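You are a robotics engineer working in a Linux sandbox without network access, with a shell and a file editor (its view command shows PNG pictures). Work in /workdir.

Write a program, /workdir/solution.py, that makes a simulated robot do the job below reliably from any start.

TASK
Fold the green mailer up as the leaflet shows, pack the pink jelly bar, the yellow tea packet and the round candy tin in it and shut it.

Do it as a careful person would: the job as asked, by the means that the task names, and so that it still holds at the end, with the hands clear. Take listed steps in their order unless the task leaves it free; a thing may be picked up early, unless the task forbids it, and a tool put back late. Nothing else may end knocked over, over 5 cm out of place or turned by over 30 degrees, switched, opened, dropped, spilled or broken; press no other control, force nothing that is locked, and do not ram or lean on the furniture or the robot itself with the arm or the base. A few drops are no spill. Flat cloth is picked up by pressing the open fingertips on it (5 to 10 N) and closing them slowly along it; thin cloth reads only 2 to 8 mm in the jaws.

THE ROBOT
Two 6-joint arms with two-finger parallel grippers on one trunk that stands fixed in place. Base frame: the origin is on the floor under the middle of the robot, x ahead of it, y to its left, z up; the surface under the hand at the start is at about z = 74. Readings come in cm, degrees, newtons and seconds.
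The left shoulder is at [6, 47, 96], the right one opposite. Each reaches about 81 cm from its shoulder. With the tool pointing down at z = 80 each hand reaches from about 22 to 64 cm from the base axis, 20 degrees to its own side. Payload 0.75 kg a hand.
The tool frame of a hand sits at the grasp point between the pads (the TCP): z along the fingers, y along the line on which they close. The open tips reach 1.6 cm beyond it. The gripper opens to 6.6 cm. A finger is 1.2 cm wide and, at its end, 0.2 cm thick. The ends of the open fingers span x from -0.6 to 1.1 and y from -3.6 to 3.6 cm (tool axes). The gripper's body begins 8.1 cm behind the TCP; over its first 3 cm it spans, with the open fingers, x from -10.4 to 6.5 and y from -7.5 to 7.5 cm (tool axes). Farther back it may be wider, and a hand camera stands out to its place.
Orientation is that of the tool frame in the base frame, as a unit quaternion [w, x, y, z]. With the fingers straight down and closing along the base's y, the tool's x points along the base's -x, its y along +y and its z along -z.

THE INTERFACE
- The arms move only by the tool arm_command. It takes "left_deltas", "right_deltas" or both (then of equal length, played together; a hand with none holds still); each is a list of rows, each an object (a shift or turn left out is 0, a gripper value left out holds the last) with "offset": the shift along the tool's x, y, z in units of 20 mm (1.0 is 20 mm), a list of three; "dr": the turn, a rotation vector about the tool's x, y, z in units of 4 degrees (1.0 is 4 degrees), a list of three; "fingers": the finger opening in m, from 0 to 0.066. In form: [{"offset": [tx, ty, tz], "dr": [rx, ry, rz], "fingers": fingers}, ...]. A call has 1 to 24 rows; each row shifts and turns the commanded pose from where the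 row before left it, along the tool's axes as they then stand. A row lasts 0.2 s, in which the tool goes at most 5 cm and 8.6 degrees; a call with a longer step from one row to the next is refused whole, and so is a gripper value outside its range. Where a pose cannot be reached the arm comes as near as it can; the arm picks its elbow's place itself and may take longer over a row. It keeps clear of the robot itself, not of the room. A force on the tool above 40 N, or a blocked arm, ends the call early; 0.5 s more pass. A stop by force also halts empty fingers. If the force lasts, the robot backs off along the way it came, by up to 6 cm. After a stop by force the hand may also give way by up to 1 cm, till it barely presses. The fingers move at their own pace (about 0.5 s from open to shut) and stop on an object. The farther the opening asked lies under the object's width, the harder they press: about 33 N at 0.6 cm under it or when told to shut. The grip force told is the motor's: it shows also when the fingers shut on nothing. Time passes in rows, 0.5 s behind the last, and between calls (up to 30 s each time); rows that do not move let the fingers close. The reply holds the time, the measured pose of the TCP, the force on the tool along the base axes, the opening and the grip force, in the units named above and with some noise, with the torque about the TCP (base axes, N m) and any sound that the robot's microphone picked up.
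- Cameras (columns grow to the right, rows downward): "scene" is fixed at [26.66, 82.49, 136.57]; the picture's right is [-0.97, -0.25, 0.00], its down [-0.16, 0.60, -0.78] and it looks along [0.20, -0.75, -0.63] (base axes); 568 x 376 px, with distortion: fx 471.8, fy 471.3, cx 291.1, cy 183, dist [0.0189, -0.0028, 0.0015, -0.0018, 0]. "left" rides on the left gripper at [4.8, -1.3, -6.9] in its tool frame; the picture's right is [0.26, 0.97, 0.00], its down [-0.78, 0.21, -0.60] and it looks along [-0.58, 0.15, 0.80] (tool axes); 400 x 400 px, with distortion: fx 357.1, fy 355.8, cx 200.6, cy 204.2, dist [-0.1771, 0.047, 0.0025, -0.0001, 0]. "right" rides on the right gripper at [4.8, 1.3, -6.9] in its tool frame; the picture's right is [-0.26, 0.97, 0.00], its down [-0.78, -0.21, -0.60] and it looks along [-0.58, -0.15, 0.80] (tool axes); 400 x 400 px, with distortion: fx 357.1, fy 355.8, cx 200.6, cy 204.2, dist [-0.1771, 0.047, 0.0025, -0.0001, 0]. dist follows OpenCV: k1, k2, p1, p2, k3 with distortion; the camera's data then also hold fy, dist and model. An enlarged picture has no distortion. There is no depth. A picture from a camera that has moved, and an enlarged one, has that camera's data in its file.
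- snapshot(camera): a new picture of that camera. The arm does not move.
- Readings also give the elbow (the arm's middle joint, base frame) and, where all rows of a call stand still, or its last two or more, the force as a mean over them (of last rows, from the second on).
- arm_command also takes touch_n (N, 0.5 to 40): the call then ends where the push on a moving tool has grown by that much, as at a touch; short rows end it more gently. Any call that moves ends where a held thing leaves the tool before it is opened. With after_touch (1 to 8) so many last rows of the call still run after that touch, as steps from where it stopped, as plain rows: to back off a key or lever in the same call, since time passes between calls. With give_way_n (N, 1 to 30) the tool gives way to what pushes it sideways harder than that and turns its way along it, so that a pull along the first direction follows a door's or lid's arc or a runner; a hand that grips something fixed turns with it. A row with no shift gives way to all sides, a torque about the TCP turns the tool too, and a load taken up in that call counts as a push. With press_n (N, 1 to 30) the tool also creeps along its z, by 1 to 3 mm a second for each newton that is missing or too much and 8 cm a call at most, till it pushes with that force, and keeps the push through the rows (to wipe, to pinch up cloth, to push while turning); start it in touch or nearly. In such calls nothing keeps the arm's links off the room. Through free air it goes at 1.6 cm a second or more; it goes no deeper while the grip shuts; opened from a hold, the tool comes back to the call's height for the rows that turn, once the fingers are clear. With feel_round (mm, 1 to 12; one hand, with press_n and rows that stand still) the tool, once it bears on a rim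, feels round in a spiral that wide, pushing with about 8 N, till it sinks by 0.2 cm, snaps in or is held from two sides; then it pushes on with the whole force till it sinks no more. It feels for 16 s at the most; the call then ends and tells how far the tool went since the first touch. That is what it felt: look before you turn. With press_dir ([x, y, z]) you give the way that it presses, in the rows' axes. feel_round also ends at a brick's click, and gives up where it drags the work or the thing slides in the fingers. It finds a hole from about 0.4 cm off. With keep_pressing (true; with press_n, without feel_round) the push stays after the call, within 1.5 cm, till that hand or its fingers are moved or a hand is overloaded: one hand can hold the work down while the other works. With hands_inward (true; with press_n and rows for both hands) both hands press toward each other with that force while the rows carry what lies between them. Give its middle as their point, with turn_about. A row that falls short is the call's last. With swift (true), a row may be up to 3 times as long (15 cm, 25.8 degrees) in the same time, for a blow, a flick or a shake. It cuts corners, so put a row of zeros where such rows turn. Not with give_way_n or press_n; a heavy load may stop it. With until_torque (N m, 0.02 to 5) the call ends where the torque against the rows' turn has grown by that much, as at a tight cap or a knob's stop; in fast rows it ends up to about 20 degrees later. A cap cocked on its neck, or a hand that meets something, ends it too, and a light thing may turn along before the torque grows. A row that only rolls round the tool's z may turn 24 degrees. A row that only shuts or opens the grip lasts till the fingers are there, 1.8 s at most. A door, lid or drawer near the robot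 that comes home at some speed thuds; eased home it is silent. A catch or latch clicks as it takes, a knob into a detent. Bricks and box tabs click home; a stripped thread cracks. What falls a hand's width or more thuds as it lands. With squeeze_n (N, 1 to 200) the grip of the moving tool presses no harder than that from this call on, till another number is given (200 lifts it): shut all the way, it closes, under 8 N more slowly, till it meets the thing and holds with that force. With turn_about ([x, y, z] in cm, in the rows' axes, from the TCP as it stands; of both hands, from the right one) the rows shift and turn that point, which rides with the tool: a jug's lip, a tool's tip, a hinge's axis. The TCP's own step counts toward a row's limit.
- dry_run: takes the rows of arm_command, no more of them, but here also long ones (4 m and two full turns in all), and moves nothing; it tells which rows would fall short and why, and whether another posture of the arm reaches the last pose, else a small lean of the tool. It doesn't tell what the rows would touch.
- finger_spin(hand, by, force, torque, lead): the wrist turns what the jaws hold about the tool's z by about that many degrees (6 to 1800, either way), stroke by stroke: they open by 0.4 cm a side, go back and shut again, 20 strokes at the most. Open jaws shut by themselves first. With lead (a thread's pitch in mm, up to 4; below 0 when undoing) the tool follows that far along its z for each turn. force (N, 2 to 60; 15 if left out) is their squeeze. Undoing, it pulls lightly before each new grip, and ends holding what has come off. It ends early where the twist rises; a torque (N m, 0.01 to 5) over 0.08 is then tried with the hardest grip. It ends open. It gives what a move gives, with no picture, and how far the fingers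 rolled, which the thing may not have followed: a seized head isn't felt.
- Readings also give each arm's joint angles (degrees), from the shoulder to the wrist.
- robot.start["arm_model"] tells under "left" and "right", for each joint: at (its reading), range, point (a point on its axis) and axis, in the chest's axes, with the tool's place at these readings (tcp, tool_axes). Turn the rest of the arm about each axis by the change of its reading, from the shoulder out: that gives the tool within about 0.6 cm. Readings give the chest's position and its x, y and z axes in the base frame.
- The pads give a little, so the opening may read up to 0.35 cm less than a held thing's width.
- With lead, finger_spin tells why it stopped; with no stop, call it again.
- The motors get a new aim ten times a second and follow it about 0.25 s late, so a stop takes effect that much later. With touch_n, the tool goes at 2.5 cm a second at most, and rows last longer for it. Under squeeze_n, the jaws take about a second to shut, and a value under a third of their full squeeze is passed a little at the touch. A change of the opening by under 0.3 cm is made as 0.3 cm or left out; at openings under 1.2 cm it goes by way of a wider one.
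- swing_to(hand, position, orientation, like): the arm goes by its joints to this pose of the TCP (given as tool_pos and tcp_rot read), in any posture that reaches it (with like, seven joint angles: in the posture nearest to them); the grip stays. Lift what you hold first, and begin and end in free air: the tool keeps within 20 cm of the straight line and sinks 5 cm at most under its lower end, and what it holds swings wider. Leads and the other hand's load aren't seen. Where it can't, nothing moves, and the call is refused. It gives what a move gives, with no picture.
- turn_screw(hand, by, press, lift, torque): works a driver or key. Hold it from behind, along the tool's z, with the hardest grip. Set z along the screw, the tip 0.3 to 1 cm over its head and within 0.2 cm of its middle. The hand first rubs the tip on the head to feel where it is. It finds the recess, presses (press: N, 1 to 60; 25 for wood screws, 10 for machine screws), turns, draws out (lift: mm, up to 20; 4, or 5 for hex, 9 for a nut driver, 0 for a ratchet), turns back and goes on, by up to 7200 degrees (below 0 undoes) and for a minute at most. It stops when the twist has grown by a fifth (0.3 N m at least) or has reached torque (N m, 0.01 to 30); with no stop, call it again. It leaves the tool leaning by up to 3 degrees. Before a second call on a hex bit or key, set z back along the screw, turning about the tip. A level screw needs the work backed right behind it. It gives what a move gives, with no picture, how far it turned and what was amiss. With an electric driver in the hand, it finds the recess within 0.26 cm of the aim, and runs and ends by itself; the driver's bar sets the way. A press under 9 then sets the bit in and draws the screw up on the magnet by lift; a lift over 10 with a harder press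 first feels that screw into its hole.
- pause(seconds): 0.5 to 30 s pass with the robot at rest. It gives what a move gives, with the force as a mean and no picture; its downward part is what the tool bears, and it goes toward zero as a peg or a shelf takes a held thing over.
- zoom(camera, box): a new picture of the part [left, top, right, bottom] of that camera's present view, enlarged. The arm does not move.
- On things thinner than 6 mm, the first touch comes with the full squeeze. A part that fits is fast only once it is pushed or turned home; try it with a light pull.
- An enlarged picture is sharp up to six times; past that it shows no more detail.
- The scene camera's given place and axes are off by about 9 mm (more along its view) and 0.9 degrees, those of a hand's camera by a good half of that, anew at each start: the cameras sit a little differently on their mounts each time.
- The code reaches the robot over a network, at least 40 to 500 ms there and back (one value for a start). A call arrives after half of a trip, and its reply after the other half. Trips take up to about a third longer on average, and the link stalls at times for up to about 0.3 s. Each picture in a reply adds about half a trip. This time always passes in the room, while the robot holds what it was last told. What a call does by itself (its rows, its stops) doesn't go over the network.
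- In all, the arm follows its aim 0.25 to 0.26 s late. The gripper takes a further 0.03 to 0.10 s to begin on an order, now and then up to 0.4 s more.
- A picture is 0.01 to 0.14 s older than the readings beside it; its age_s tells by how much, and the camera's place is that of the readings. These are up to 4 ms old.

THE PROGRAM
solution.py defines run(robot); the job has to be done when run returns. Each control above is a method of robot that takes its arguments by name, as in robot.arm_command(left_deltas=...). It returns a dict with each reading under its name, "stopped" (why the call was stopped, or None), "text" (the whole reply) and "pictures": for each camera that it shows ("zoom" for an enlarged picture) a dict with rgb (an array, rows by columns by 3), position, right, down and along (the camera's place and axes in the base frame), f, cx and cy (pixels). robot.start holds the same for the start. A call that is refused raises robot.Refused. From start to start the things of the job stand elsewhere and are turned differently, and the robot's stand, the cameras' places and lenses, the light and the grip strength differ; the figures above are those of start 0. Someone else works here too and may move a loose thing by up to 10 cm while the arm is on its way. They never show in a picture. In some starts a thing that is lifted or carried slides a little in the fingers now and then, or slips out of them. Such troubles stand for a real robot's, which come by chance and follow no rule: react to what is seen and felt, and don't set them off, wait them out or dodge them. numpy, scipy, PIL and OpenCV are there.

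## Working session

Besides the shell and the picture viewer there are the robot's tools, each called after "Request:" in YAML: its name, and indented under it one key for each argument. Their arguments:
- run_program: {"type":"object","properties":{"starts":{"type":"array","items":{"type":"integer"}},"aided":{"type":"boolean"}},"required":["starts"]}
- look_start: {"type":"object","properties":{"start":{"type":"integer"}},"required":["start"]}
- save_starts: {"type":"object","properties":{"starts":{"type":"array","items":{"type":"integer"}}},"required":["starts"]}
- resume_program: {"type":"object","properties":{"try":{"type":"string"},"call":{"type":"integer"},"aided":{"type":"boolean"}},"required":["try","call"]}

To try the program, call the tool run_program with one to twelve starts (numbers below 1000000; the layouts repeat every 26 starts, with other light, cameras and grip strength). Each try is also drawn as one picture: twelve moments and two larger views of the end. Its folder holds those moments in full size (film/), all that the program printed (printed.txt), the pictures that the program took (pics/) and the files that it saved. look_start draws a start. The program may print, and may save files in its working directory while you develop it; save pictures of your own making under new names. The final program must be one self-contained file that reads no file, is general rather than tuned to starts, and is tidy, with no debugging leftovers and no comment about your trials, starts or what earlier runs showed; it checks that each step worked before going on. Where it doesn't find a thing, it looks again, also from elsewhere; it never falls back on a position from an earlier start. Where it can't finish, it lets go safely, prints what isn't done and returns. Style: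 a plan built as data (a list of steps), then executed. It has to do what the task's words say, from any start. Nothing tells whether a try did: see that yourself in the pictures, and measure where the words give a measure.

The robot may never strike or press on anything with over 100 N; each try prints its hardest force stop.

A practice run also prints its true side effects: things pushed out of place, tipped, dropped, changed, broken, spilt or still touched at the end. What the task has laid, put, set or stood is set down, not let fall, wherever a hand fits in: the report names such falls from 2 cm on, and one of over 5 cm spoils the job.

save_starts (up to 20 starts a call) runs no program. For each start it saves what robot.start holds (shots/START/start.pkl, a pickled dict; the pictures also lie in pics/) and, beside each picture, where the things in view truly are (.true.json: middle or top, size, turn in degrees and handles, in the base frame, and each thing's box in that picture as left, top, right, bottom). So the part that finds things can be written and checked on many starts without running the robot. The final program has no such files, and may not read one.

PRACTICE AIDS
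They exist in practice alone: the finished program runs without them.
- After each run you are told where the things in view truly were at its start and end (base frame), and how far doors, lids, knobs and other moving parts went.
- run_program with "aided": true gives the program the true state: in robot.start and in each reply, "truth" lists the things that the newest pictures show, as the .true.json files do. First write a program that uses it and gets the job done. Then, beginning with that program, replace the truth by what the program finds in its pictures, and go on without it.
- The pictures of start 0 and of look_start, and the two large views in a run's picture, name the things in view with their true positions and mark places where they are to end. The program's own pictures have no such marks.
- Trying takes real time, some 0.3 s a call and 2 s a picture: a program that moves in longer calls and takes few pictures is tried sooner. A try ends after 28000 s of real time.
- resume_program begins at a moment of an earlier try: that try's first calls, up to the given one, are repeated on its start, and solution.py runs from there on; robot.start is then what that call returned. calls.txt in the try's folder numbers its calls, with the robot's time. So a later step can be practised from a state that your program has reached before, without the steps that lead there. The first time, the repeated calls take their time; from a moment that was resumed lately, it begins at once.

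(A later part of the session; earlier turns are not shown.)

```bash
cd /workdir; ls -la . src; wc -l src/*.py localsim.py
```

```text
.:
total 128
drwxr-xr-x  8 agent agent  4096 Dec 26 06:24 .
drwxr-xr-x 22 root  root   4096 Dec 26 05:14 ..
-rw-r--r--  1 agent agent  1878 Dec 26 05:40 devlib.py
-rw-r--r--  1 agent agent   322 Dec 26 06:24 loc.py
-rw-r--r--  1 agent agent 20273 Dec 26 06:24 localsim.py
-rwxr-xr-x  1 agent agent    96 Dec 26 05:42 mk.sh
-rw-r--r--  1 agent agent   661 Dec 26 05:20 mont.py
drwxr-xr-x  2 agent agent  4096 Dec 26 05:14 pics
-rw-r--r--  1 agent agent  1288 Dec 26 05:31 rect.py
drwxr-xr-x 15 agent agent  4096 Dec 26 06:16 runs
drwxr-xr-x 28 agent agent  4096 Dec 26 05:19 shots
-rw-r--r--  1 agent agent 28457 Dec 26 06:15 solution.py
drwxr-xr-x  2 agent agent  4096 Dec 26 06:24 src
drwxr-xr-x  3 agent agent  4096 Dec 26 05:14 start0
-rw-r--r--  1 agent agent  1036 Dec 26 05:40 t_cal.py
-rw-r--r--  1 agent agent  2096 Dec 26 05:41 t_cal2.py
-rw-r--r--  1 agent agent   126 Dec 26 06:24 t_l1.py
-rw-r--r--  1 agent agent  1154 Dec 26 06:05 t_lay.py
-rw-r--r--  1 agent agent   510 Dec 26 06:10 t_top.py
drwxr-xr-x  2 agent agent  4096 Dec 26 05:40 v

src:
total 88
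drwxr-xr-x 2 agent agent 4096 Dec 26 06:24 .
drwxr-xr-x 8 agent agent 4096 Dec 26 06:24 ..
-rw-r--r-- 1 agent agent 3581 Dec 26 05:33 arm.py
-rw-r--r-- 1 agent agent 7513 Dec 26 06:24 dev.py
-rw-r--r-- 1 agent agent 2671 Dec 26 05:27 ident.py
-rw-r--r-- 1 agent agent  311 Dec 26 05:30 kin0.py
-rw-r--r-- 1 agent agent 5786 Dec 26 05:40 model.py
-rw-r--r-- 1 agent agent 6355 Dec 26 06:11 motion.py
-rw-r--r-- 1 agent agent 3442 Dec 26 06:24 ops.py
-rw-r--r-- 1 agent agent 6697 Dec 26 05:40 vision.py
-rw-r--r-- 1 agent agent 2319 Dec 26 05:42 x_1.py
-rw-r--r-- 1 agent agent 2186 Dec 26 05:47 x_2.py
-rw-r--r-- 1 agent agent 2059 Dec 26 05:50 x_3.py
-rw-r--r-- 1 agent agent 2196 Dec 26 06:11 x_4.py
-rw-r--r-- 1 agent agent 1137 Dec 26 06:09 x_5.py
-rw-r--r-- 1 agent agent  736 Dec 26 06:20 x_6.py
-rw-r--r-- 1 agent agent   51 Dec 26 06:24 x_7.py
-rw-r--r-- 1 agent agent 2184 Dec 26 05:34 x_cal.py
  108 src/arm.py
  176 src/dev.py
   52 src/ident.py
    5 src/kin0.py
  120 src/model.py
  141 src/motion.py
   58 src/ops.py
  116 src/vision.py
   43 src/x_1.py
   42 src/x_2.py
   38 src/x_3.py
   43 src/x_4.py
   22 src/x_5.py
   16 src/x_6.py
    3 src/x_7.py
   44 src/x_cal.py
  253 localsim.py
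 1280 total
```

```bash
cd /workdir; cat src/arm.py src/motion.py src/model.py
```

```text
import numpy as np
import cv2
from scipy.spatial.transform import Rotation

HANDS = ("left", "right")
TABLE_Z = 74.0
UP = np.array([0.0, 0.0, 1.0])


def unit(v):
    v = np.asarray(v, float)
    return v / np.linalg.norm(v)


def rot(vector):
    return cv2.Rodrigues(np.asarray(vector, float))[0]


def rotvec(matrix):
    return Rotation.from_matrix(matrix).as_rotvec()


def rx(a):
    c, s = np.cos(a), np.sin(a)
    return np.array([[1, 0, 0], [0, c, -s], [0, s, c]])


def ry(a):
    c, s = np.cos(a), np.sin(a)
    return np.array([[c, 0, s], [0, 1, 0], [-s, 0, c]])


def rz(a):
    c, s = np.cos(a), np.sin(a)
    return np.array([[c, -s, 0], [s, c, 0], [0, 0, 1]])


def frame(R=np.eye(3), p=(0, 0, 0)):
    T = np.eye(4)
    T[:3, :3], T[:3, 3] = R, p
    return T


def inverse(T):
    return frame(T[:3, :3].T, -T[:3, :3].T @ T[:3, 3])


def apply(T, points):
    return np.asarray(points, float) @ T[:3, :3].T + T[:3, 3]


def blend(A, B, t):
    turn = rotvec(A[:3, :3].T @ B[:3, :3])
    return frame(A[:3, :3] @ rot(turn * t), A[:3, 3] + (B[:3, 3] - A[:3, 3]) * t)


def gap(A, B):
    """Distance (cm) and angle (degrees) between two poses."""
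    cosine = (np.trace(A[:3, :3].T @ B[:3, :3]) - 1) / 2
    return np.linalg.norm(A[:3, 3] - B[:3, 3]), np.degrees(np.arccos(np.clip(cosine, -1, 1)))


class Kinematics:
    """One arm's joints (radians), in the sense of the right arm; the left arm is its mirror image."""

    FLANGE = ry(np.pi / 2)

    def __init__(self, hand, start):
        model = start["arm_model"][hand]
        points = np.array(model["point"])
        self.sense = np.array([-1, 1, 1, -1, 1, -1] if hand == "left" else [1] * 6)
        self.shoulder = points[1] + np.round(start["chest position"], 1)
        upper = points[3] - points[1]
        self.upper = np.linalg.norm(upper)
        self.kink = np.arctan2(np.hypot(*upper[:2]), upper[2]) - np.radians(model["at"][1])
        self.fore = np.linalg.norm(points[5] - points[3])
        self.wrist = np.linalg.norm(np.array(model["tcp"]) - points[5])
        self.limits = np.radians(np.delete(model["range"], 2, axis=0))

    def joints(self, reading):
        return np.radians(np.delete(reading, 2)) * self.sense

    def links(self, q):
        """The elbow, the wrist's centre and the tool's pose."""
        base = rz(q[0])
        elbow = self.shoulder + base @ ry(q[1] + self.kink) @ UP * self.upper
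        fore = base @ ry(q[1] + q[2] - np.pi / 2)
        wrist = elbow + fore[:, 0] * self.fore
        hand = fore @ rx(q[3]) @ ry(q[4]) @ rx(q[5])
        return elbow, wrist, frame(hand @ self.FLANGE, wrist + hand[:, 0] * self.wrist)

    def pose(self, q):
        return self.links(q)[2]

    def solve(self, T):
        """The joints for a pose of the tool (elbow up, wrist bent down), or None out of reach."""
        w = T[:3, 3] - T[:3, 2] * self.wrist - self.shoulder
        reach = np.linalg.norm(w)
        if not 15 < reach < self.upper + self.fore - 0.05:
            return None
        inner = np.arccos((self.upper ** 2 + reach ** 2 - self.fore ** 2) / (2 * self.upper * reach))
        bend = np.arccos((reach ** 2 - self.upper ** 2 - self.fore ** 2) / (2 * self.upper * self.fore))
        q0 = np.arctan2(w[1], w[0])
        q1 = np.arctan2(np.hypot(w[0], w[1]), w[2]) - inner - self.kink
        q2 = bend + self.kink
        M = (rz(q0) @ ry(q1 + q2 - np.pi / 2)).T @ T[:3, :3] @ self.FLANGE.T
        return np.array([q0, q1, q2, np.arctan2(M[1, 0], -M[2, 0]), np.arccos(np.clip(M[0, 0], -1, 1)),
                         np.arctan2(M[0, 1], M[0, 2])])


class Trouble(Exception):
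    """A step did not work and cannot be repeated."""


class Arm:
    """Keeps track of one arm's commanded pose and aims past each joint's friction and sag."""

    def __init__(self, hand, start):
        self.hand = hand
        self.kin = Kinematics(hand, start)
        self.trim = np.zeros((2, 6))
        self.way = np.zeros(6)
        self.offset = np.zeros(6)
        self.read(start)
        self.aim = self.pose.copy()
        self.opening = 6.6

    def read(self, reply):
        w, x, y, z = reply[self.hand + "_tcp_rot"]
        self.pose = frame(Rotation.from_quat([x, y, z, w]).as_matrix(), reply[self.hand + "_tool_pos"])
        self.q = self.kin.joints(reply[self.hand + "_joint angles"])
        solved = self.kin.solve(self.pose)
        if solved is not None and np.abs(solved - self.q).max() < np.radians(0.4):
            self.q = (self.q + 2 * solved) / 3
        self.width = reply[self.hand + "_gripper_width"]
        self.force = np.array(reply[self.hand + "_force"])

    @property
    def true(self):
        return self.kin.pose(self.q + self.offset)

    def solve(self, pose):
        q = self.kin.solve(pose)
        return None if q is None else q - self.offset

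    def lead(self, q, way):
        """How far the command must lie ahead of the joints for them to move this way (0: to rest)."""
        reach = np.hypot(*(self.kin.links(q)[1] - self.kin.shoulder)[:2])
        rising = np.radians([0.2, -0.15, 0.12, 0.2, 0.2, 0.2]) + self.trim[0]
        falling = np.radians([-0.18, -0.1 - 0.044 * reach, -0.7, -0.18, -0.33, -0.22]) + self.trim[1]
        return (rising + falling) / 2 + way * (rising - falling) / 2

    def commands(self, path, rest):
        """Commanded poses that make the joints follow a path of joint angles."""
        aims, last = [], self.q
        for q in path:
            step = q - last
            moving = np.abs(step) > np.radians(0.03)
            self.way = np.where(moving, np.sign(step), self.way)
            last = np.where(moving, q, last)
            aims.append(self.kin.pose(q + self.lead(q, self.way)))
        if rest:
            aims += [aims[-1]] * 2 + [self.kin.pose(path[-1] + self.lead(path[-1], 0.4 * self.way))]
        return aims

    def learn(self, start, goal):
        """After a move through free air: take over part of what the joints have missed."""
        for j in np.flatnonzero(np.abs(self.q - start) > np.radians(0.15)):
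            miss = np.clip(goal[j] - self.q[j], -0.006, 0.006)
            self.trim[0 if self.way[j] > 0 else 1, j] += 0.3 * miss
        self.trim = np.clip(self.trim, -0.01, 0.01)

    def row(self, aim, opening):
        shift = self.aim[:3, :3].T @ (aim[:3, 3] - self.aim[:3, 3])
        turn = np.degrees(rotvec(self.aim[:3, :3].T @ aim[:3, :3]))
        self.aim = aim
        return {"offset": (shift / 2).tolist(), "dr": (turn / 4).tolist(), "fingers": float(opening) / 100}


class Arms:
    """Plays paths of tool poses, as the motors read them, on one or both arms."""

    def __init__(self, robot):
        self.robot = robot
        self.arm = {hand: Arm(hand, robot.start) for hand in HANDS}
        self.text = ""

    def __getitem__(self, hand):
        return self.arm[hand]

    def take(self, reply):
        for arm in self.arm.values():
            arm.read(reply)
        self.text += reply["text"]
        return reply

    def swing(self, hand, pose):
        """Go by the joints; this also sets the commanded pose to a known value."""
        x, y, z, w = Rotation.from_matrix(pose[:3, :3]).as_quat()
        arm = self.arm[hand]
        like = np.insert(np.degrees(arm.kin.solve(pose)) * arm.kin.sense, 2, 0.0)
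        self.take(self.robot.swing_to(hand=hand, position=pose[:3, 3].tolist(), orientation=[w, x, y, z],
                                      like=like.tolist()))
        arm.aim = pose.copy()

    def play(self, paths, openings=None, rest=True, free=False, **options):
        """Each path has one pose a row; openings (cm) are one value or one a row."""
        count = max(len(path) for path in paths.values())
        aims, grips, joints, before = {}, {}, {}, {}
        for hand, path in paths.items():
            arm = self.arm[hand]
            joints[hand] = [arm.solve(pose) for pose in list(path) + [path[-1]] * (count - len(path))]
            if any(q is None for q in joints[hand]):
                raise Trouble(f"the {hand} hand does not reach")
            before[hand] = arm.q
            aims[hand] = arm.commands(joints[hand], rest)
            grip = list(np.atleast_1d((openings or {}).get(hand, arm.opening)))
            grips[hand] = grip + [grip[-1]] * (len(aims[hand]) - len(grip))
            arm.opening = grip[-1]
        rows = {hand: [] for hand in paths}
        for k in range(len(next(iter(aims.values())))):
            starts = {hand: self.arm[hand].aim for hand in paths}
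            parts = int(max(max(d / 4.8, a / 8.3) for d, a in (gap(starts[h], aims[h][k]) for h in paths))) + 1
            for part in range(1, parts + 1):
                for hand in paths:
                    rows[hand].append(self.arm[hand].row(blend(starts[hand], aims[hand][k], part / parts), grips[hand][k]))
        total = len(next(iter(rows.values())))
        for chunk in np.array_split(np.arange(total), (total + 23) // 24):
            deltas = {hand + "_deltas": [rows[hand][k] for k in chunk] for hand in paths}
            reply = self.take(self.robot.arm_command(**deltas, **options))
            if reply["stopped"] or "out of reach" in reply["text"]:
                raise Trouble(reply["stopped"] or "a hand fell short")
        if free:
            for hand in paths:
                self.arm[hand].learn(before[hand], joints[hand][-1])
        return reply


def line(A, B, step=3.0, turn=7.0):
    """Poses from A (left out) to B, at most step cm and turn degrees apart."""
    distance, angle = gap(A, B)
    count = int(max(distance / step, angle / turn)) + 1
    return [blend(A, B, (k + 1) / count) for k in range(count)]


def tool_axes(roll, lean=(0, 0)):
    """Fingers down with the hand's camera looking along the bearing roll (degrees); lean then moves
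    the wrist over by so many degrees toward x and y."""
    return rot(np.radians([-lean[1], lean[0], 0])) @ rz(np.radians(roll)) @ np.diag([-1.0, 1.0, -1.0])


# The mailer's frame: origin on the table under the middle of its floor, x toward the lid, y to the left.
CARD = 0.3


def mirrored(half):
    return half + [(x, -y) for x, y in reversed(half)]


def mailer_panels():
    """name -> (parent, a point of the crease, the direction away from it, outline) in the flat blank."""
    notch = [(-10.75 + np.cos(a), np.sin(a)) for a in np.linspace(np.pi / 2, 0.2, 5)]
    corner = [(23.9 + 2 * np.cos(a), 4.7 + 2 * np.sin(a)) for a in np.linspace(0, np.pi / 2, 6)]
    ear = [(5.35, 8.0), (10.55, 8.0), (10.4, 10.2), (8.95, 12.5), (5.75, 12.5), (5.35, 12.1)]
    wing = [(11.15, 7.2), (20.0, 7.2), (18.3, 11.85), (15.2, 11.85), (13.6, 10.85), (12.3, 9.7), (11.5, 8.5)]
    panels = {
        "floor": (None, (0, 0), (0, 0), mirrored([(5.15, 8.33), (-5.15, 8.33)])),
        "front": ("floor", (-5.15, 0), (-1, 0), mirrored([(-5.15, 8.0), (-10.75, 8.0)] + notch)),
        "back": ("floor", (5.15, 0), (1, 0), mirrored([(10.95, 8.0), (5.15, 8.0)])),
        "lid": ("back", (10.95, 0), (1, 0), mirrored([(20.8, 7.2), (10.95, 7.2)])),
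        "flap": ("lid", (20.8, 0), (1, 0), mirrored(corner + [(20.8, 6.7)])),
    }
    for side, s in (("left", 1), ("right", -1)):
        for name, parent, crease, outline in (
                ("front ear", "front", 8.0, [(-x, y) for x, y in ear]),
                ("back ear", "back", 8.0, ear),
                ("wing", "lid", 7.2, wing),
                ("outer", "floor", 8.33, [(-5.2, 8.33), (5.2, 8.33), (5.2, 14.13), (-5.2, 14.13)]),
                ("top", side + " outer", 14.13, [(-4.8, 14.13), (4.8, 14.13), (4.8, 14.79), (-4.8, 14.79)]),
                ("inner", side + " top", 14.79, [(-4.8, 14.79), (4.8, 14.79), (4.5, 20.25), (-4.5, 20.25)])):
            panels[f"{side} {name}"] = (parent, (0, s * crease), (0, s), [(x, s * y) for x, y in outline])
    return panels


PANELS = mailer_panels()
NAMES = list(PANELS)
SLOTS = [[(x, s * y) for x, y in ((-1.05, 7.3), (1.05, 7.3), (1.05, 7.75), (-1.05, 7.75))] for s in (1, -1)]
GRID, GRID_ORIGIN = 40, np.array([-12.0, -22.0])


def panel_chart():
    """The flat blank as a raster of panel numbers (-1: no card)."""
    chart = np.full((44 * GRID, 40 * GRID), -1, np.int16)
    shapes = [(PANELS[name][3], k) for k, name in enumerate(NAMES)] + [(slot, -1) for slot in SLOTS]
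    for outline, number in shapes:
        cv2.fillPoly(chart, [np.round((np.array(outline) - GRID_ORIGIN) * GRID).astype(np.int32)], number)
    return chart


CHART = panel_chart()


def panel_at(xy):
    cell = np.round((np.nan_to_num(xy) - GRID_ORIGIN) * GRID)
    return CHART[np.clip(cell[..., 1], 0, CHART.shape[0] - 1).astype(int), np.clip(cell[..., 0], 0, CHART.shape[1] - 1).astype(int)]


def edge_samples(spacing=0.35):
    """Points on the blank's cut edges: panel number, place, outward direction."""
    found = []
    for outline, number in [(PANELS[name][3], k) for k, name in enumerate(NAMES)] + [(slot, 0) for slot in SLOTS]:
        corners = np.array(outline)
        for a, b in zip(corners, np.roll(corners, -1, axis=0)):
            count = int(round(np.linalg.norm(b - a) / spacing))
            for t in (np.arange(count) + 0.5) / max(count, 1):
                point, normal = a + (b - a) * t, unit([b[1] - a[1], a[0] - b[0]])
                for outward in (normal, -normal):
                    if panel_at(point + 0.07 * outward) < 0 and panel_at(point - 0.07 * outward) == number:
                        found.append([number, *point, *outward])
    found = np.array(found)
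    return found[:, 0].astype(int), found[:, 1:3], found[:, 3:5]


EDGE_PANEL, EDGE_POINT, EDGE_OUT = edge_samples()


def panel_frames(folds, base=np.eye(4)):
    """For each panel, the transform from the flat blank to its place with these folds (degrees)."""
    frames = {"floor": base}
    for name, (parent, crease, away, _) in PANELS.items():
        if parent:
            R = rot(np.array([away[1], -away[0], 0.0]) * np.radians(folds.get(name, 0.0)))
            pivot = np.array([*crease, CARD / 2])
            frames[name] = frames[parent] @ frame(R, pivot - R @ pivot)
    return frames


def cast(frames, origin, rays):
    """For each ray: how far (in ray lengths) it goes before it meets card, and whether that is a green face."""
    depth, green = np.full(len(rays), np.inf), np.zeros(len(rays), bool)
    for number, name in enumerate(NAMES):
        T = frames[name]
        o, d = T[:3, :3].T @ (origin - T[:3, 3]), rays @ T[:3, :3]
        rise = np.where(np.abs(d[:, 2]) < 1e-6, 1e-6, d[:, 2])
        levels = np.linspace(CARD, 0, 4) if o[2] > CARD / 2 else np.linspace(0, CARD, 4)
        for k, level in enumerate(levels):
            t = (level - o[2]) / rise
            hit = (t > 0) & (t < depth) & (panel_at(o[:2] + t[:, None] * d[:, :2]) == number)
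            depth[hit], green[hit] = t[hit], k == 0
    return depth, green


def cuboid(x, y, z):
    return np.array([[a, b, c] for a in x for b in y for c in z], float)


TIP = np.array([0.25, 0.0, 1.6])


def hand_hulls(hand, opening):
    """The gripper as convex parts (corner points in the tool's frame)."""
    half = opening / 2
    sections = [(1.6, (-0.35, 0.85), (0.0, 0.2)), (-3.6, (-2.3, 2.0), (0.4, 2.45)), (-5.3, (-2.9, 2.6), (0.55, 2.55)),
                (-7.0, (-1.9, 1.9), (0.6, 2.55))]
    finger = np.vstack([cuboid(x, (half + y[0], half + y[1]), [z]) for z, x, y in sections])
    side = -1.4 if hand == "left" else 1.4
    return [finger, finger * [1, -1, 1], cuboid((-2, 2), (-7.5, 7.5), (-6.9, -9.5)),
            cuboid((-3.6, 3.3), (-3, 3), (-8.3, -20)), cuboid((2, 6.5), (side - 1.2, side + 1.2), (-6.5, -8.8)),
            np.vstack([cuboid([x], (-2.2, 2.2), [z]) for x, z in ((-10.2, -8.1), (-11.7, -10.6), (-7.5, -13), (-3.6, -12.5), (-6.3, -10))])]
```

```bash
cd /workdir; cat src/dev.py src/ops.py src/x_7.py mk.sh loc.py t_l1.py
```

```text
import pickle
LOG = []
LOCAL = False


class Spy:
    """Development only: records every call."""
    def __init__(self, robot):
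        self.r = robot
        self.start = robot.start
        self.Refused = robot.Refused
        self.last = robot.start
        self.n = 0

    def __getattr__(self, name):
        def call(**kw):
            r = getattr(self.r, name)(**kw)
            self.n += 1
            if name != 'dry_run': self.last = r
            if LOCAL: return r
            with open('text.txt', 'a') as f: print('---', self.n, name, {k: (len(v) if k.endswith('deltas') else v) for k, v in kw.items()}, r.get('stopped'), '\n' + r['text'], file=f)
            return r
        return call


def truth_box(truth):
    th = {t['name']: t for t in truth}
    m = th['green mailer']
    a = np.radians(m['yaw'] + 90)
    return frame(rz(a), [m['centre'][0], m['centre'][1], TABLE_Z])


def angles(truth):
    return {t['name'][13:]: t['now'] for t in truth if 'now' in t}


def say(*a):
    with open('log.txt', 'a') as f:
        print(*a, file=f)


def fine_box(truth):
    P = []; Q = []
    ref = {'back wall': (5.15, 0), 'front wall': (-5.15, 0)}
    for n, s in (('left', 1), ('right', -1)):
        ref.update({n + ' outer wall': (0, s * 8.33)})
    for t in truth:
        if t['name'][13:] in ref: P.append(ref[t['name'][13:]]); Q.append(t['pivot'][:2])
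    if len(P) < 3:
        return truth_box(truth)
    P = np.array(P); Q = np.array(Q); p = P - P.mean(0); q = Q - Q.mean(0)
    a = np.arctan2((p[:, 0] * q[:, 1] - p[:, 1] * q[:, 0]).sum(), (p * q).sum())
    return frame(rz(a), [*(Q.mean(0) - rz(a)[:2, :2] @ P.mean(0)), 74])


def brief(truth):
    m = [t for t in truth if t['name'] == 'green mailer']
    s = ' '.join(''.join(w[0] for w in k.split()) + f'={v:.0f}' for k, v in sorted(angles(truth).items()) if abs(v) >= 1)
    return (f"{m[0]['centre']} {m[0]['yaw']} t{m[0]['tilt']} " if m else '') + s


def zoom_at(robot, cam, p, size):
    d = np.array(p) - cam['position']; z = d @ cam['along']
    u = cam['cx'] + cam['f'] * d @ cam['right'] / z; v = cam['cy'] + cam['f'] * d @ cam['down'] / z
    w = size / 2 * cam['f'] / z
    return robot.zoom(camera='scene', box=[int(max(u - w, 0)), int(max(v - w * .66, 0)), int(min(u + w, 568)), int(min(v + w * .66, 376))])


def at(point, R, tip=TIP):
    return frame(R, np.asarray(point, float) - R @ tip)


class Lab:
    """Development only: moves in the mailer's true frame, with saved state for resuming."""
    OFFSETS = {6: ([-0.2, -0.6, 0.6, 0.3, -0.2, 1.9], [-0.1, -0.3, 0.4, 1, -0.6, 2.3]),
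               1: ([-0.2, 0.8, -1.1, 0.7, 1.4, -2.0], [-1.6, -0.3, 0.1, 4.8, 0.4, 2.4])}

    def __init__(self, robot, start, resume=None):
        np.set_printoptions(precision=2, suppress=True, linewidth=200)
        self.robot = robot = Spy(robot)
        self.A = A = Arms(robot)
        self.states = {}; self.key = {}
        if resume and not LOCAL:
            self.states = pickle.load(open(f'/workdir/runs/{resume[0]}/state.pkl', 'rb'))
            self.cam, self.B, arms, self.key = self.states[resume[1]]
            robot.n = resume[1]
            for h in HANDS:
                A[h].aim, A[h].way, A[h].trim, A[h].opening, A[h].offset = arms[h]
        else:
            self.cam = {k: v for k, v in robot.start['pictures']['scene'].items() if k != 'rgb'}
            self.B = fine_box(robot.start['truth'])
            if LOCAL: start = None
            for h, o in zip(HANDS, self.OFFSETS.get(start, ([0] * 6, [0] * 6))): A[h].offset = np.radians(o)

    def save(self):
        A = self.A
        if LOCAL: return
        self.states[self.robot.n] = (self.cam, self.B, {h: (A[h].aim.copy(), A[h].way.copy(), A[h].trim.copy(), A[h].opening, A[h].offset) for h in HANDS}, dict(self.key))
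        pickle.dump(self.states, open('state.pkl', 'wb'))

    def box(self):
        self.B = fine_box(self.robot.last['truth']); return self.B

    def log(self, hands, tag=''):
        self.save()
        r = self.robot.last; out = []
        for h in hands:
            w = self.A[h].width / 2; T = inverse(self.B) @ self.A[h].true
            out += [h[0], apply(T, [0.25, w, 1.6]), apply(T, [0.25, -w, 1.6]) if w > .05 else '', f'w{2*w:.2f}/{r[h + "_gripper_force"]:.0f}', np.round(self.A[h].force).astype(int)]
        say(self.robot.n, r['time'], tag, *out, brief(r['truth']), r.get('touch', ''), 'CLICK' if 'click' in r['text'] else '')
        if LOCAL and tag != 'swing': self.robot.r.snap(f'{self.robot.n} {tag}')

    def go(self, poses, opening=None, step=1.0, turn=7, tag='', **kw):
        paths = {}
        for h, ps in poses.items():
            cur = self.A[h].true if kw.pop('from_true', True) else self.goal[h]; paths[h] = []
            for T in ps:
                T = self.B @ T; paths[h] += line(cur, T, step, turn); cur = T
        self.A.play(paths, opening, **kw)
        self.log(list(poses), tag)

    def rows(self, poses, opening=None, tag='', **kw):
        self.A.play({h: [self.B @ T for T in ps] for h, ps in poses.items()}, opening, **kw)
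        self.log(list(poses), tag)

    def grip(self, h, w, n=1, **kw):
        self.A[h].opening = w
        self.A.take(self.robot.arm_command(**{h + '_deltas': [{'fingers': w / 100}] * n}, **kw)); self.log([h], 'grip')

    def swing(self, h, T):
        self.A.swing(h, self.B @ T); self.log([h], 'swing')

    def zoom(self, p, size=30):
        r = zoom_at(self.robot, self.cam, apply(self.B, p), size); self.save()
        return r

    def keys(self, moves, step=1.5, turn=7.5, tag='', **kw):
        """moves: hand -> list of keys (X, Y, z, roll, leanX, leanY, opening, finger), from the hand's last key."""
        paths, opens = {}, {}
        for h, ks in moves.items():
            ks = [np.array(k, float) for k in ks]; out = []
            for k in ks:
                a = self.key[h]
                n = int(max(np.linalg.norm(k[:3] - a[:3]) / step, gap(keypose(a), keypose(k))[1] / turn, np.abs(k[3] - a[3]) / turn, abs(k[6] - a[6]) / 1.6)) + 1
                out += [a + (k - a) * (i + 1) / n for i in range(n)]; self.key[h] = k
            paths[h] = [self.B @ keypose(k) for k in out]; opens[h] = [k[6] for k in out]
        self.A.play(paths, opens, **kw)
        self.log(list(moves), tag)

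    def travel(self, goals, tag='to', lift=0):
        paths, opens = {}, {}
        for h, k in goals.items():
            arm = self.A[h]; k = np.array(k, float); self.key[h] = k
            T1 = self.B @ keypose(k); q0 = arm.q + arm.offset; q1 = arm.kin.solve(T1)
            if q1 is None: raise Trouble(f'{h} cannot reach {k}')
            T0 = arm.kin.pose(q0); fine = [arm.kin.pose(q0 + (q1 - q0) * t) for t in np.linspace(0, 1, 21)]
            g = np.array([gap(a, b) for a, b in zip(fine, fine[1:])])
            n = int(max(g[:, 0].max() * 20 / 4, g[:, 1].max() * 20 / 7.8, lift)) + 2
            paths[h] = []
            for t in (np.arange(n) + 1) / n:
                R = arm.kin.pose(q0 + (q1 - q0) * t)[:3, :3]
                paths[h].append(frame(R, T0[:3, 3] + (T1[:3, 3] - T0[:3, 3]) * t + UP * lift * np.sin(np.pi * t) ** .7 * (t < 1)))
            opens[h] = k[6]
            if LOCAL and np.abs(q1[[3, 5]]).max() > 2.8: say('near limit', h, np.degrees(q1))
        self.A.play(paths, opens, free=True)
        self.log(list(goals), tag)


def keypose(k):
    return at(k[:3], tool_axes(k[3], k[4:6]), TIP + [0, k[7] * k[6] / 2, 0])


def mirror(k, s):
    return np.array(k, float) * [1, s, 1, s, 1, s, 1, s]


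def arc(centre, r, a):
    return centre[0] + r * np.cos(np.radians(a)), centre[1] + r * np.sin(np.radians(a))


def lever(L, pivot, roll, finger, inward, top=50, press=1.4):
    h = 'left'; A = L.A
    def K(z, tau, w, shift=0): return [*(np.array(pivot) - np.array(inward) * shift), z, roll, inward[0] * tau, inward[1] * tau, w, finger]
    L.box()
    L.travel({h: K(2.0, -2, 6.6)})
    L.keys({h: [K(0.3 - press, -2, 6.6)]}, step=0.8, tag='down')
    L.A[h].opening = 4
    A.play({h: [L.B @ keypose(K(0.3 - press - 0.02 * i, -2, 6.6)) for i in range(5)]}, {h: 4}, rest=False, squeeze_n=9); L.log([h], 'squeeze')
    w = A[h].width
    A.play({h: [L.B @ keypose(K(0.3 - press, t, w, (6.6 - w) / 2)) for t in np.linspace(0, top, 11)]}, {h: 4}, rest=False); L.log([h], 'tilt')
    L.key[h] = np.array(K(0.3 - press, top, w, (6.6 - w) / 2))
    L.keys({h: [K(1.0, top, 6.6), K(5, top - 10, 6.6)]}, step=1.5, tag='off', squeeze_n=200)


def drag(L, goal):
    h = 'left'
    L.box()
    L.travel({h: [5, 2, 2.5, -90, 0, 0, 6.6, 0]})
    L.keys({h: [[5, 2, -0.6, -90, 0, 0, 6.6, 0]]}, step=0.8, tag='down')
    G = frame(rz(np.radians(goal[2])), [goal[0], goal[1], 74]); T = keypose(L.key[h])
    L.A.play({h: line(L.B @ T, G @ T, 1.2, 4)}); L.log([h], 'drag')
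    L.B = G
    L.keys({h: [[5, 2, 4, -90, 0, 0, 6.6, 0]]}, tag='up')


def walls(L):
    lever(L, (-4.75, 3.5), -90, 1, (1, 0))
    lever(L, (16.7, 5.9), -180, 1, (0, -1))
    L.box()
    wing = lambda Y, r, a, roll=-180, lx=0: [arc((5.15, 0.15), r, a)[0], Y, arc((5.15, 0.15), r, a)[1], roll, lx, 55, 6.6, -1]
    L.travel({'right': [-2, -4, 3, 180, 0, -38, 0, 0], 'left': [16.7, 14, 3, -180, 0, 55, 6.6, -1]}, lift=3)
    L.keys({'right': [[-2, -4, -1.2, 180, 0, -38, 0, 0]], 'left': [[16.7, 12.5, 0.5, -180, 0, 55, 6.6, -1]]}, step=0.8, tag='hold')
    L.box()
    L.keys({'left': [wing(9, 11.5, 2), wing(8, 11.5, 8), wing(6, 11.5, 18)]}, step=1, tag='under')
    L.keys({'left': [wing(6, 11.5, a) for a in range(30, 76, 15)]}, step=2, tag='lift')
    L.keys({'left': [wing(6, 11.5, a) for a in (55, 35)] + [wing(15, 11.5, 28)]}, step=3, tag='back')
    L.keys({'right': [[-2, -5, 3, 180, 0, -38, 0, 0], [0, -15, 5, 180, 0, -25, 0, 0]]}, step=3, tag='off')
    L.box()
    L.travel({'right': [0, -14, 2.5, 90, 0, -25, 6.6, 0], 'left': [-11, 1, 8, -90, -15, 25, 5.5, -1]}, lift=6)
    L.keys({'right': [[0, -14, -1.6, 90, 0, -25, 6.6, 0]], 'left': [[-11, -3, 1.2, -90, -15, 25, 5.5, -1]]}, step=1, tag='hold')
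    L.box()
    fr = lambda r, a: [arc((-5.15, 0.15), r, 180 - a)[0], -3, arc((-5.15, 0.15), r, 180 - a)[1], -90, -15, 25, 5.5, -1]
    L.keys({'left': [fr(4.5, a) for a in range(25, 91, 15)]}, step=1.2, tag='front 90')
    L.keys({'left': [fr(4.5, a) for a in range(100, 171, 14)]}, step=1.2, tag='front 180')
    L.keys({'left': [fr(4.5, 140), fr(5, 100), fr(7, 80), [-5, 5, 12, -90, -15, 25, 5.5, -1]]}, step=2, tag='off')
    push = lambda Y, r, a: [arc((5.15, 0.15), r, a)[0], Y, arc((5.15, 0.15), r, a)[1], -110, 22, 61, 0, 0]
    L.box()
    L.travel({'left': push(15, 10, 25)}, lift=5)
    L.keys({'left': [push(6, 10, 25)] + [push(6, 10, a) for a in range(40, 101, 15)]}, step=2, tag='lid 100')
    L.keys({'left': [push(6, 9, a) for a in (115, 130, 143)]}, step=2, tag='lid 150')
    L.keys({'left': [push(6, 9, a) for a in (120, 95, 70)] + [push(16, 10, 65)]}, step=3, tag='off')
    L.keys({'right': [[0, -15, 5, 90, 0, -25, 6.6, 0]]}, step=2, tag='off')
def run(robot):
    L = Lab(robot, 6)
    walls(L)
#!/bin/bash
cd /workdir/src; cat arm.py motion.py model.py vision.py dev.py $1 > ../solution.py
from localsim import *
import sys, traceback
def go(S, prog, base=None, **draw):
    t=time.time(); g=load(prog) if base is None else load(prog, base)
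    try: g['run'](S)
    except Exception: print(traceback.format_exc()[-500:]); S.snap('crash')
    print('real',round(time.time()-t),'sim',round(S.d.time))
    return g
from loc import *
S=Sim(12,pose=(34,20.5,0)); go(S,'ops x_7')
S.draw(S.frames[-15:],views=((140,25),),centre=(3,0,7),span=50)
```

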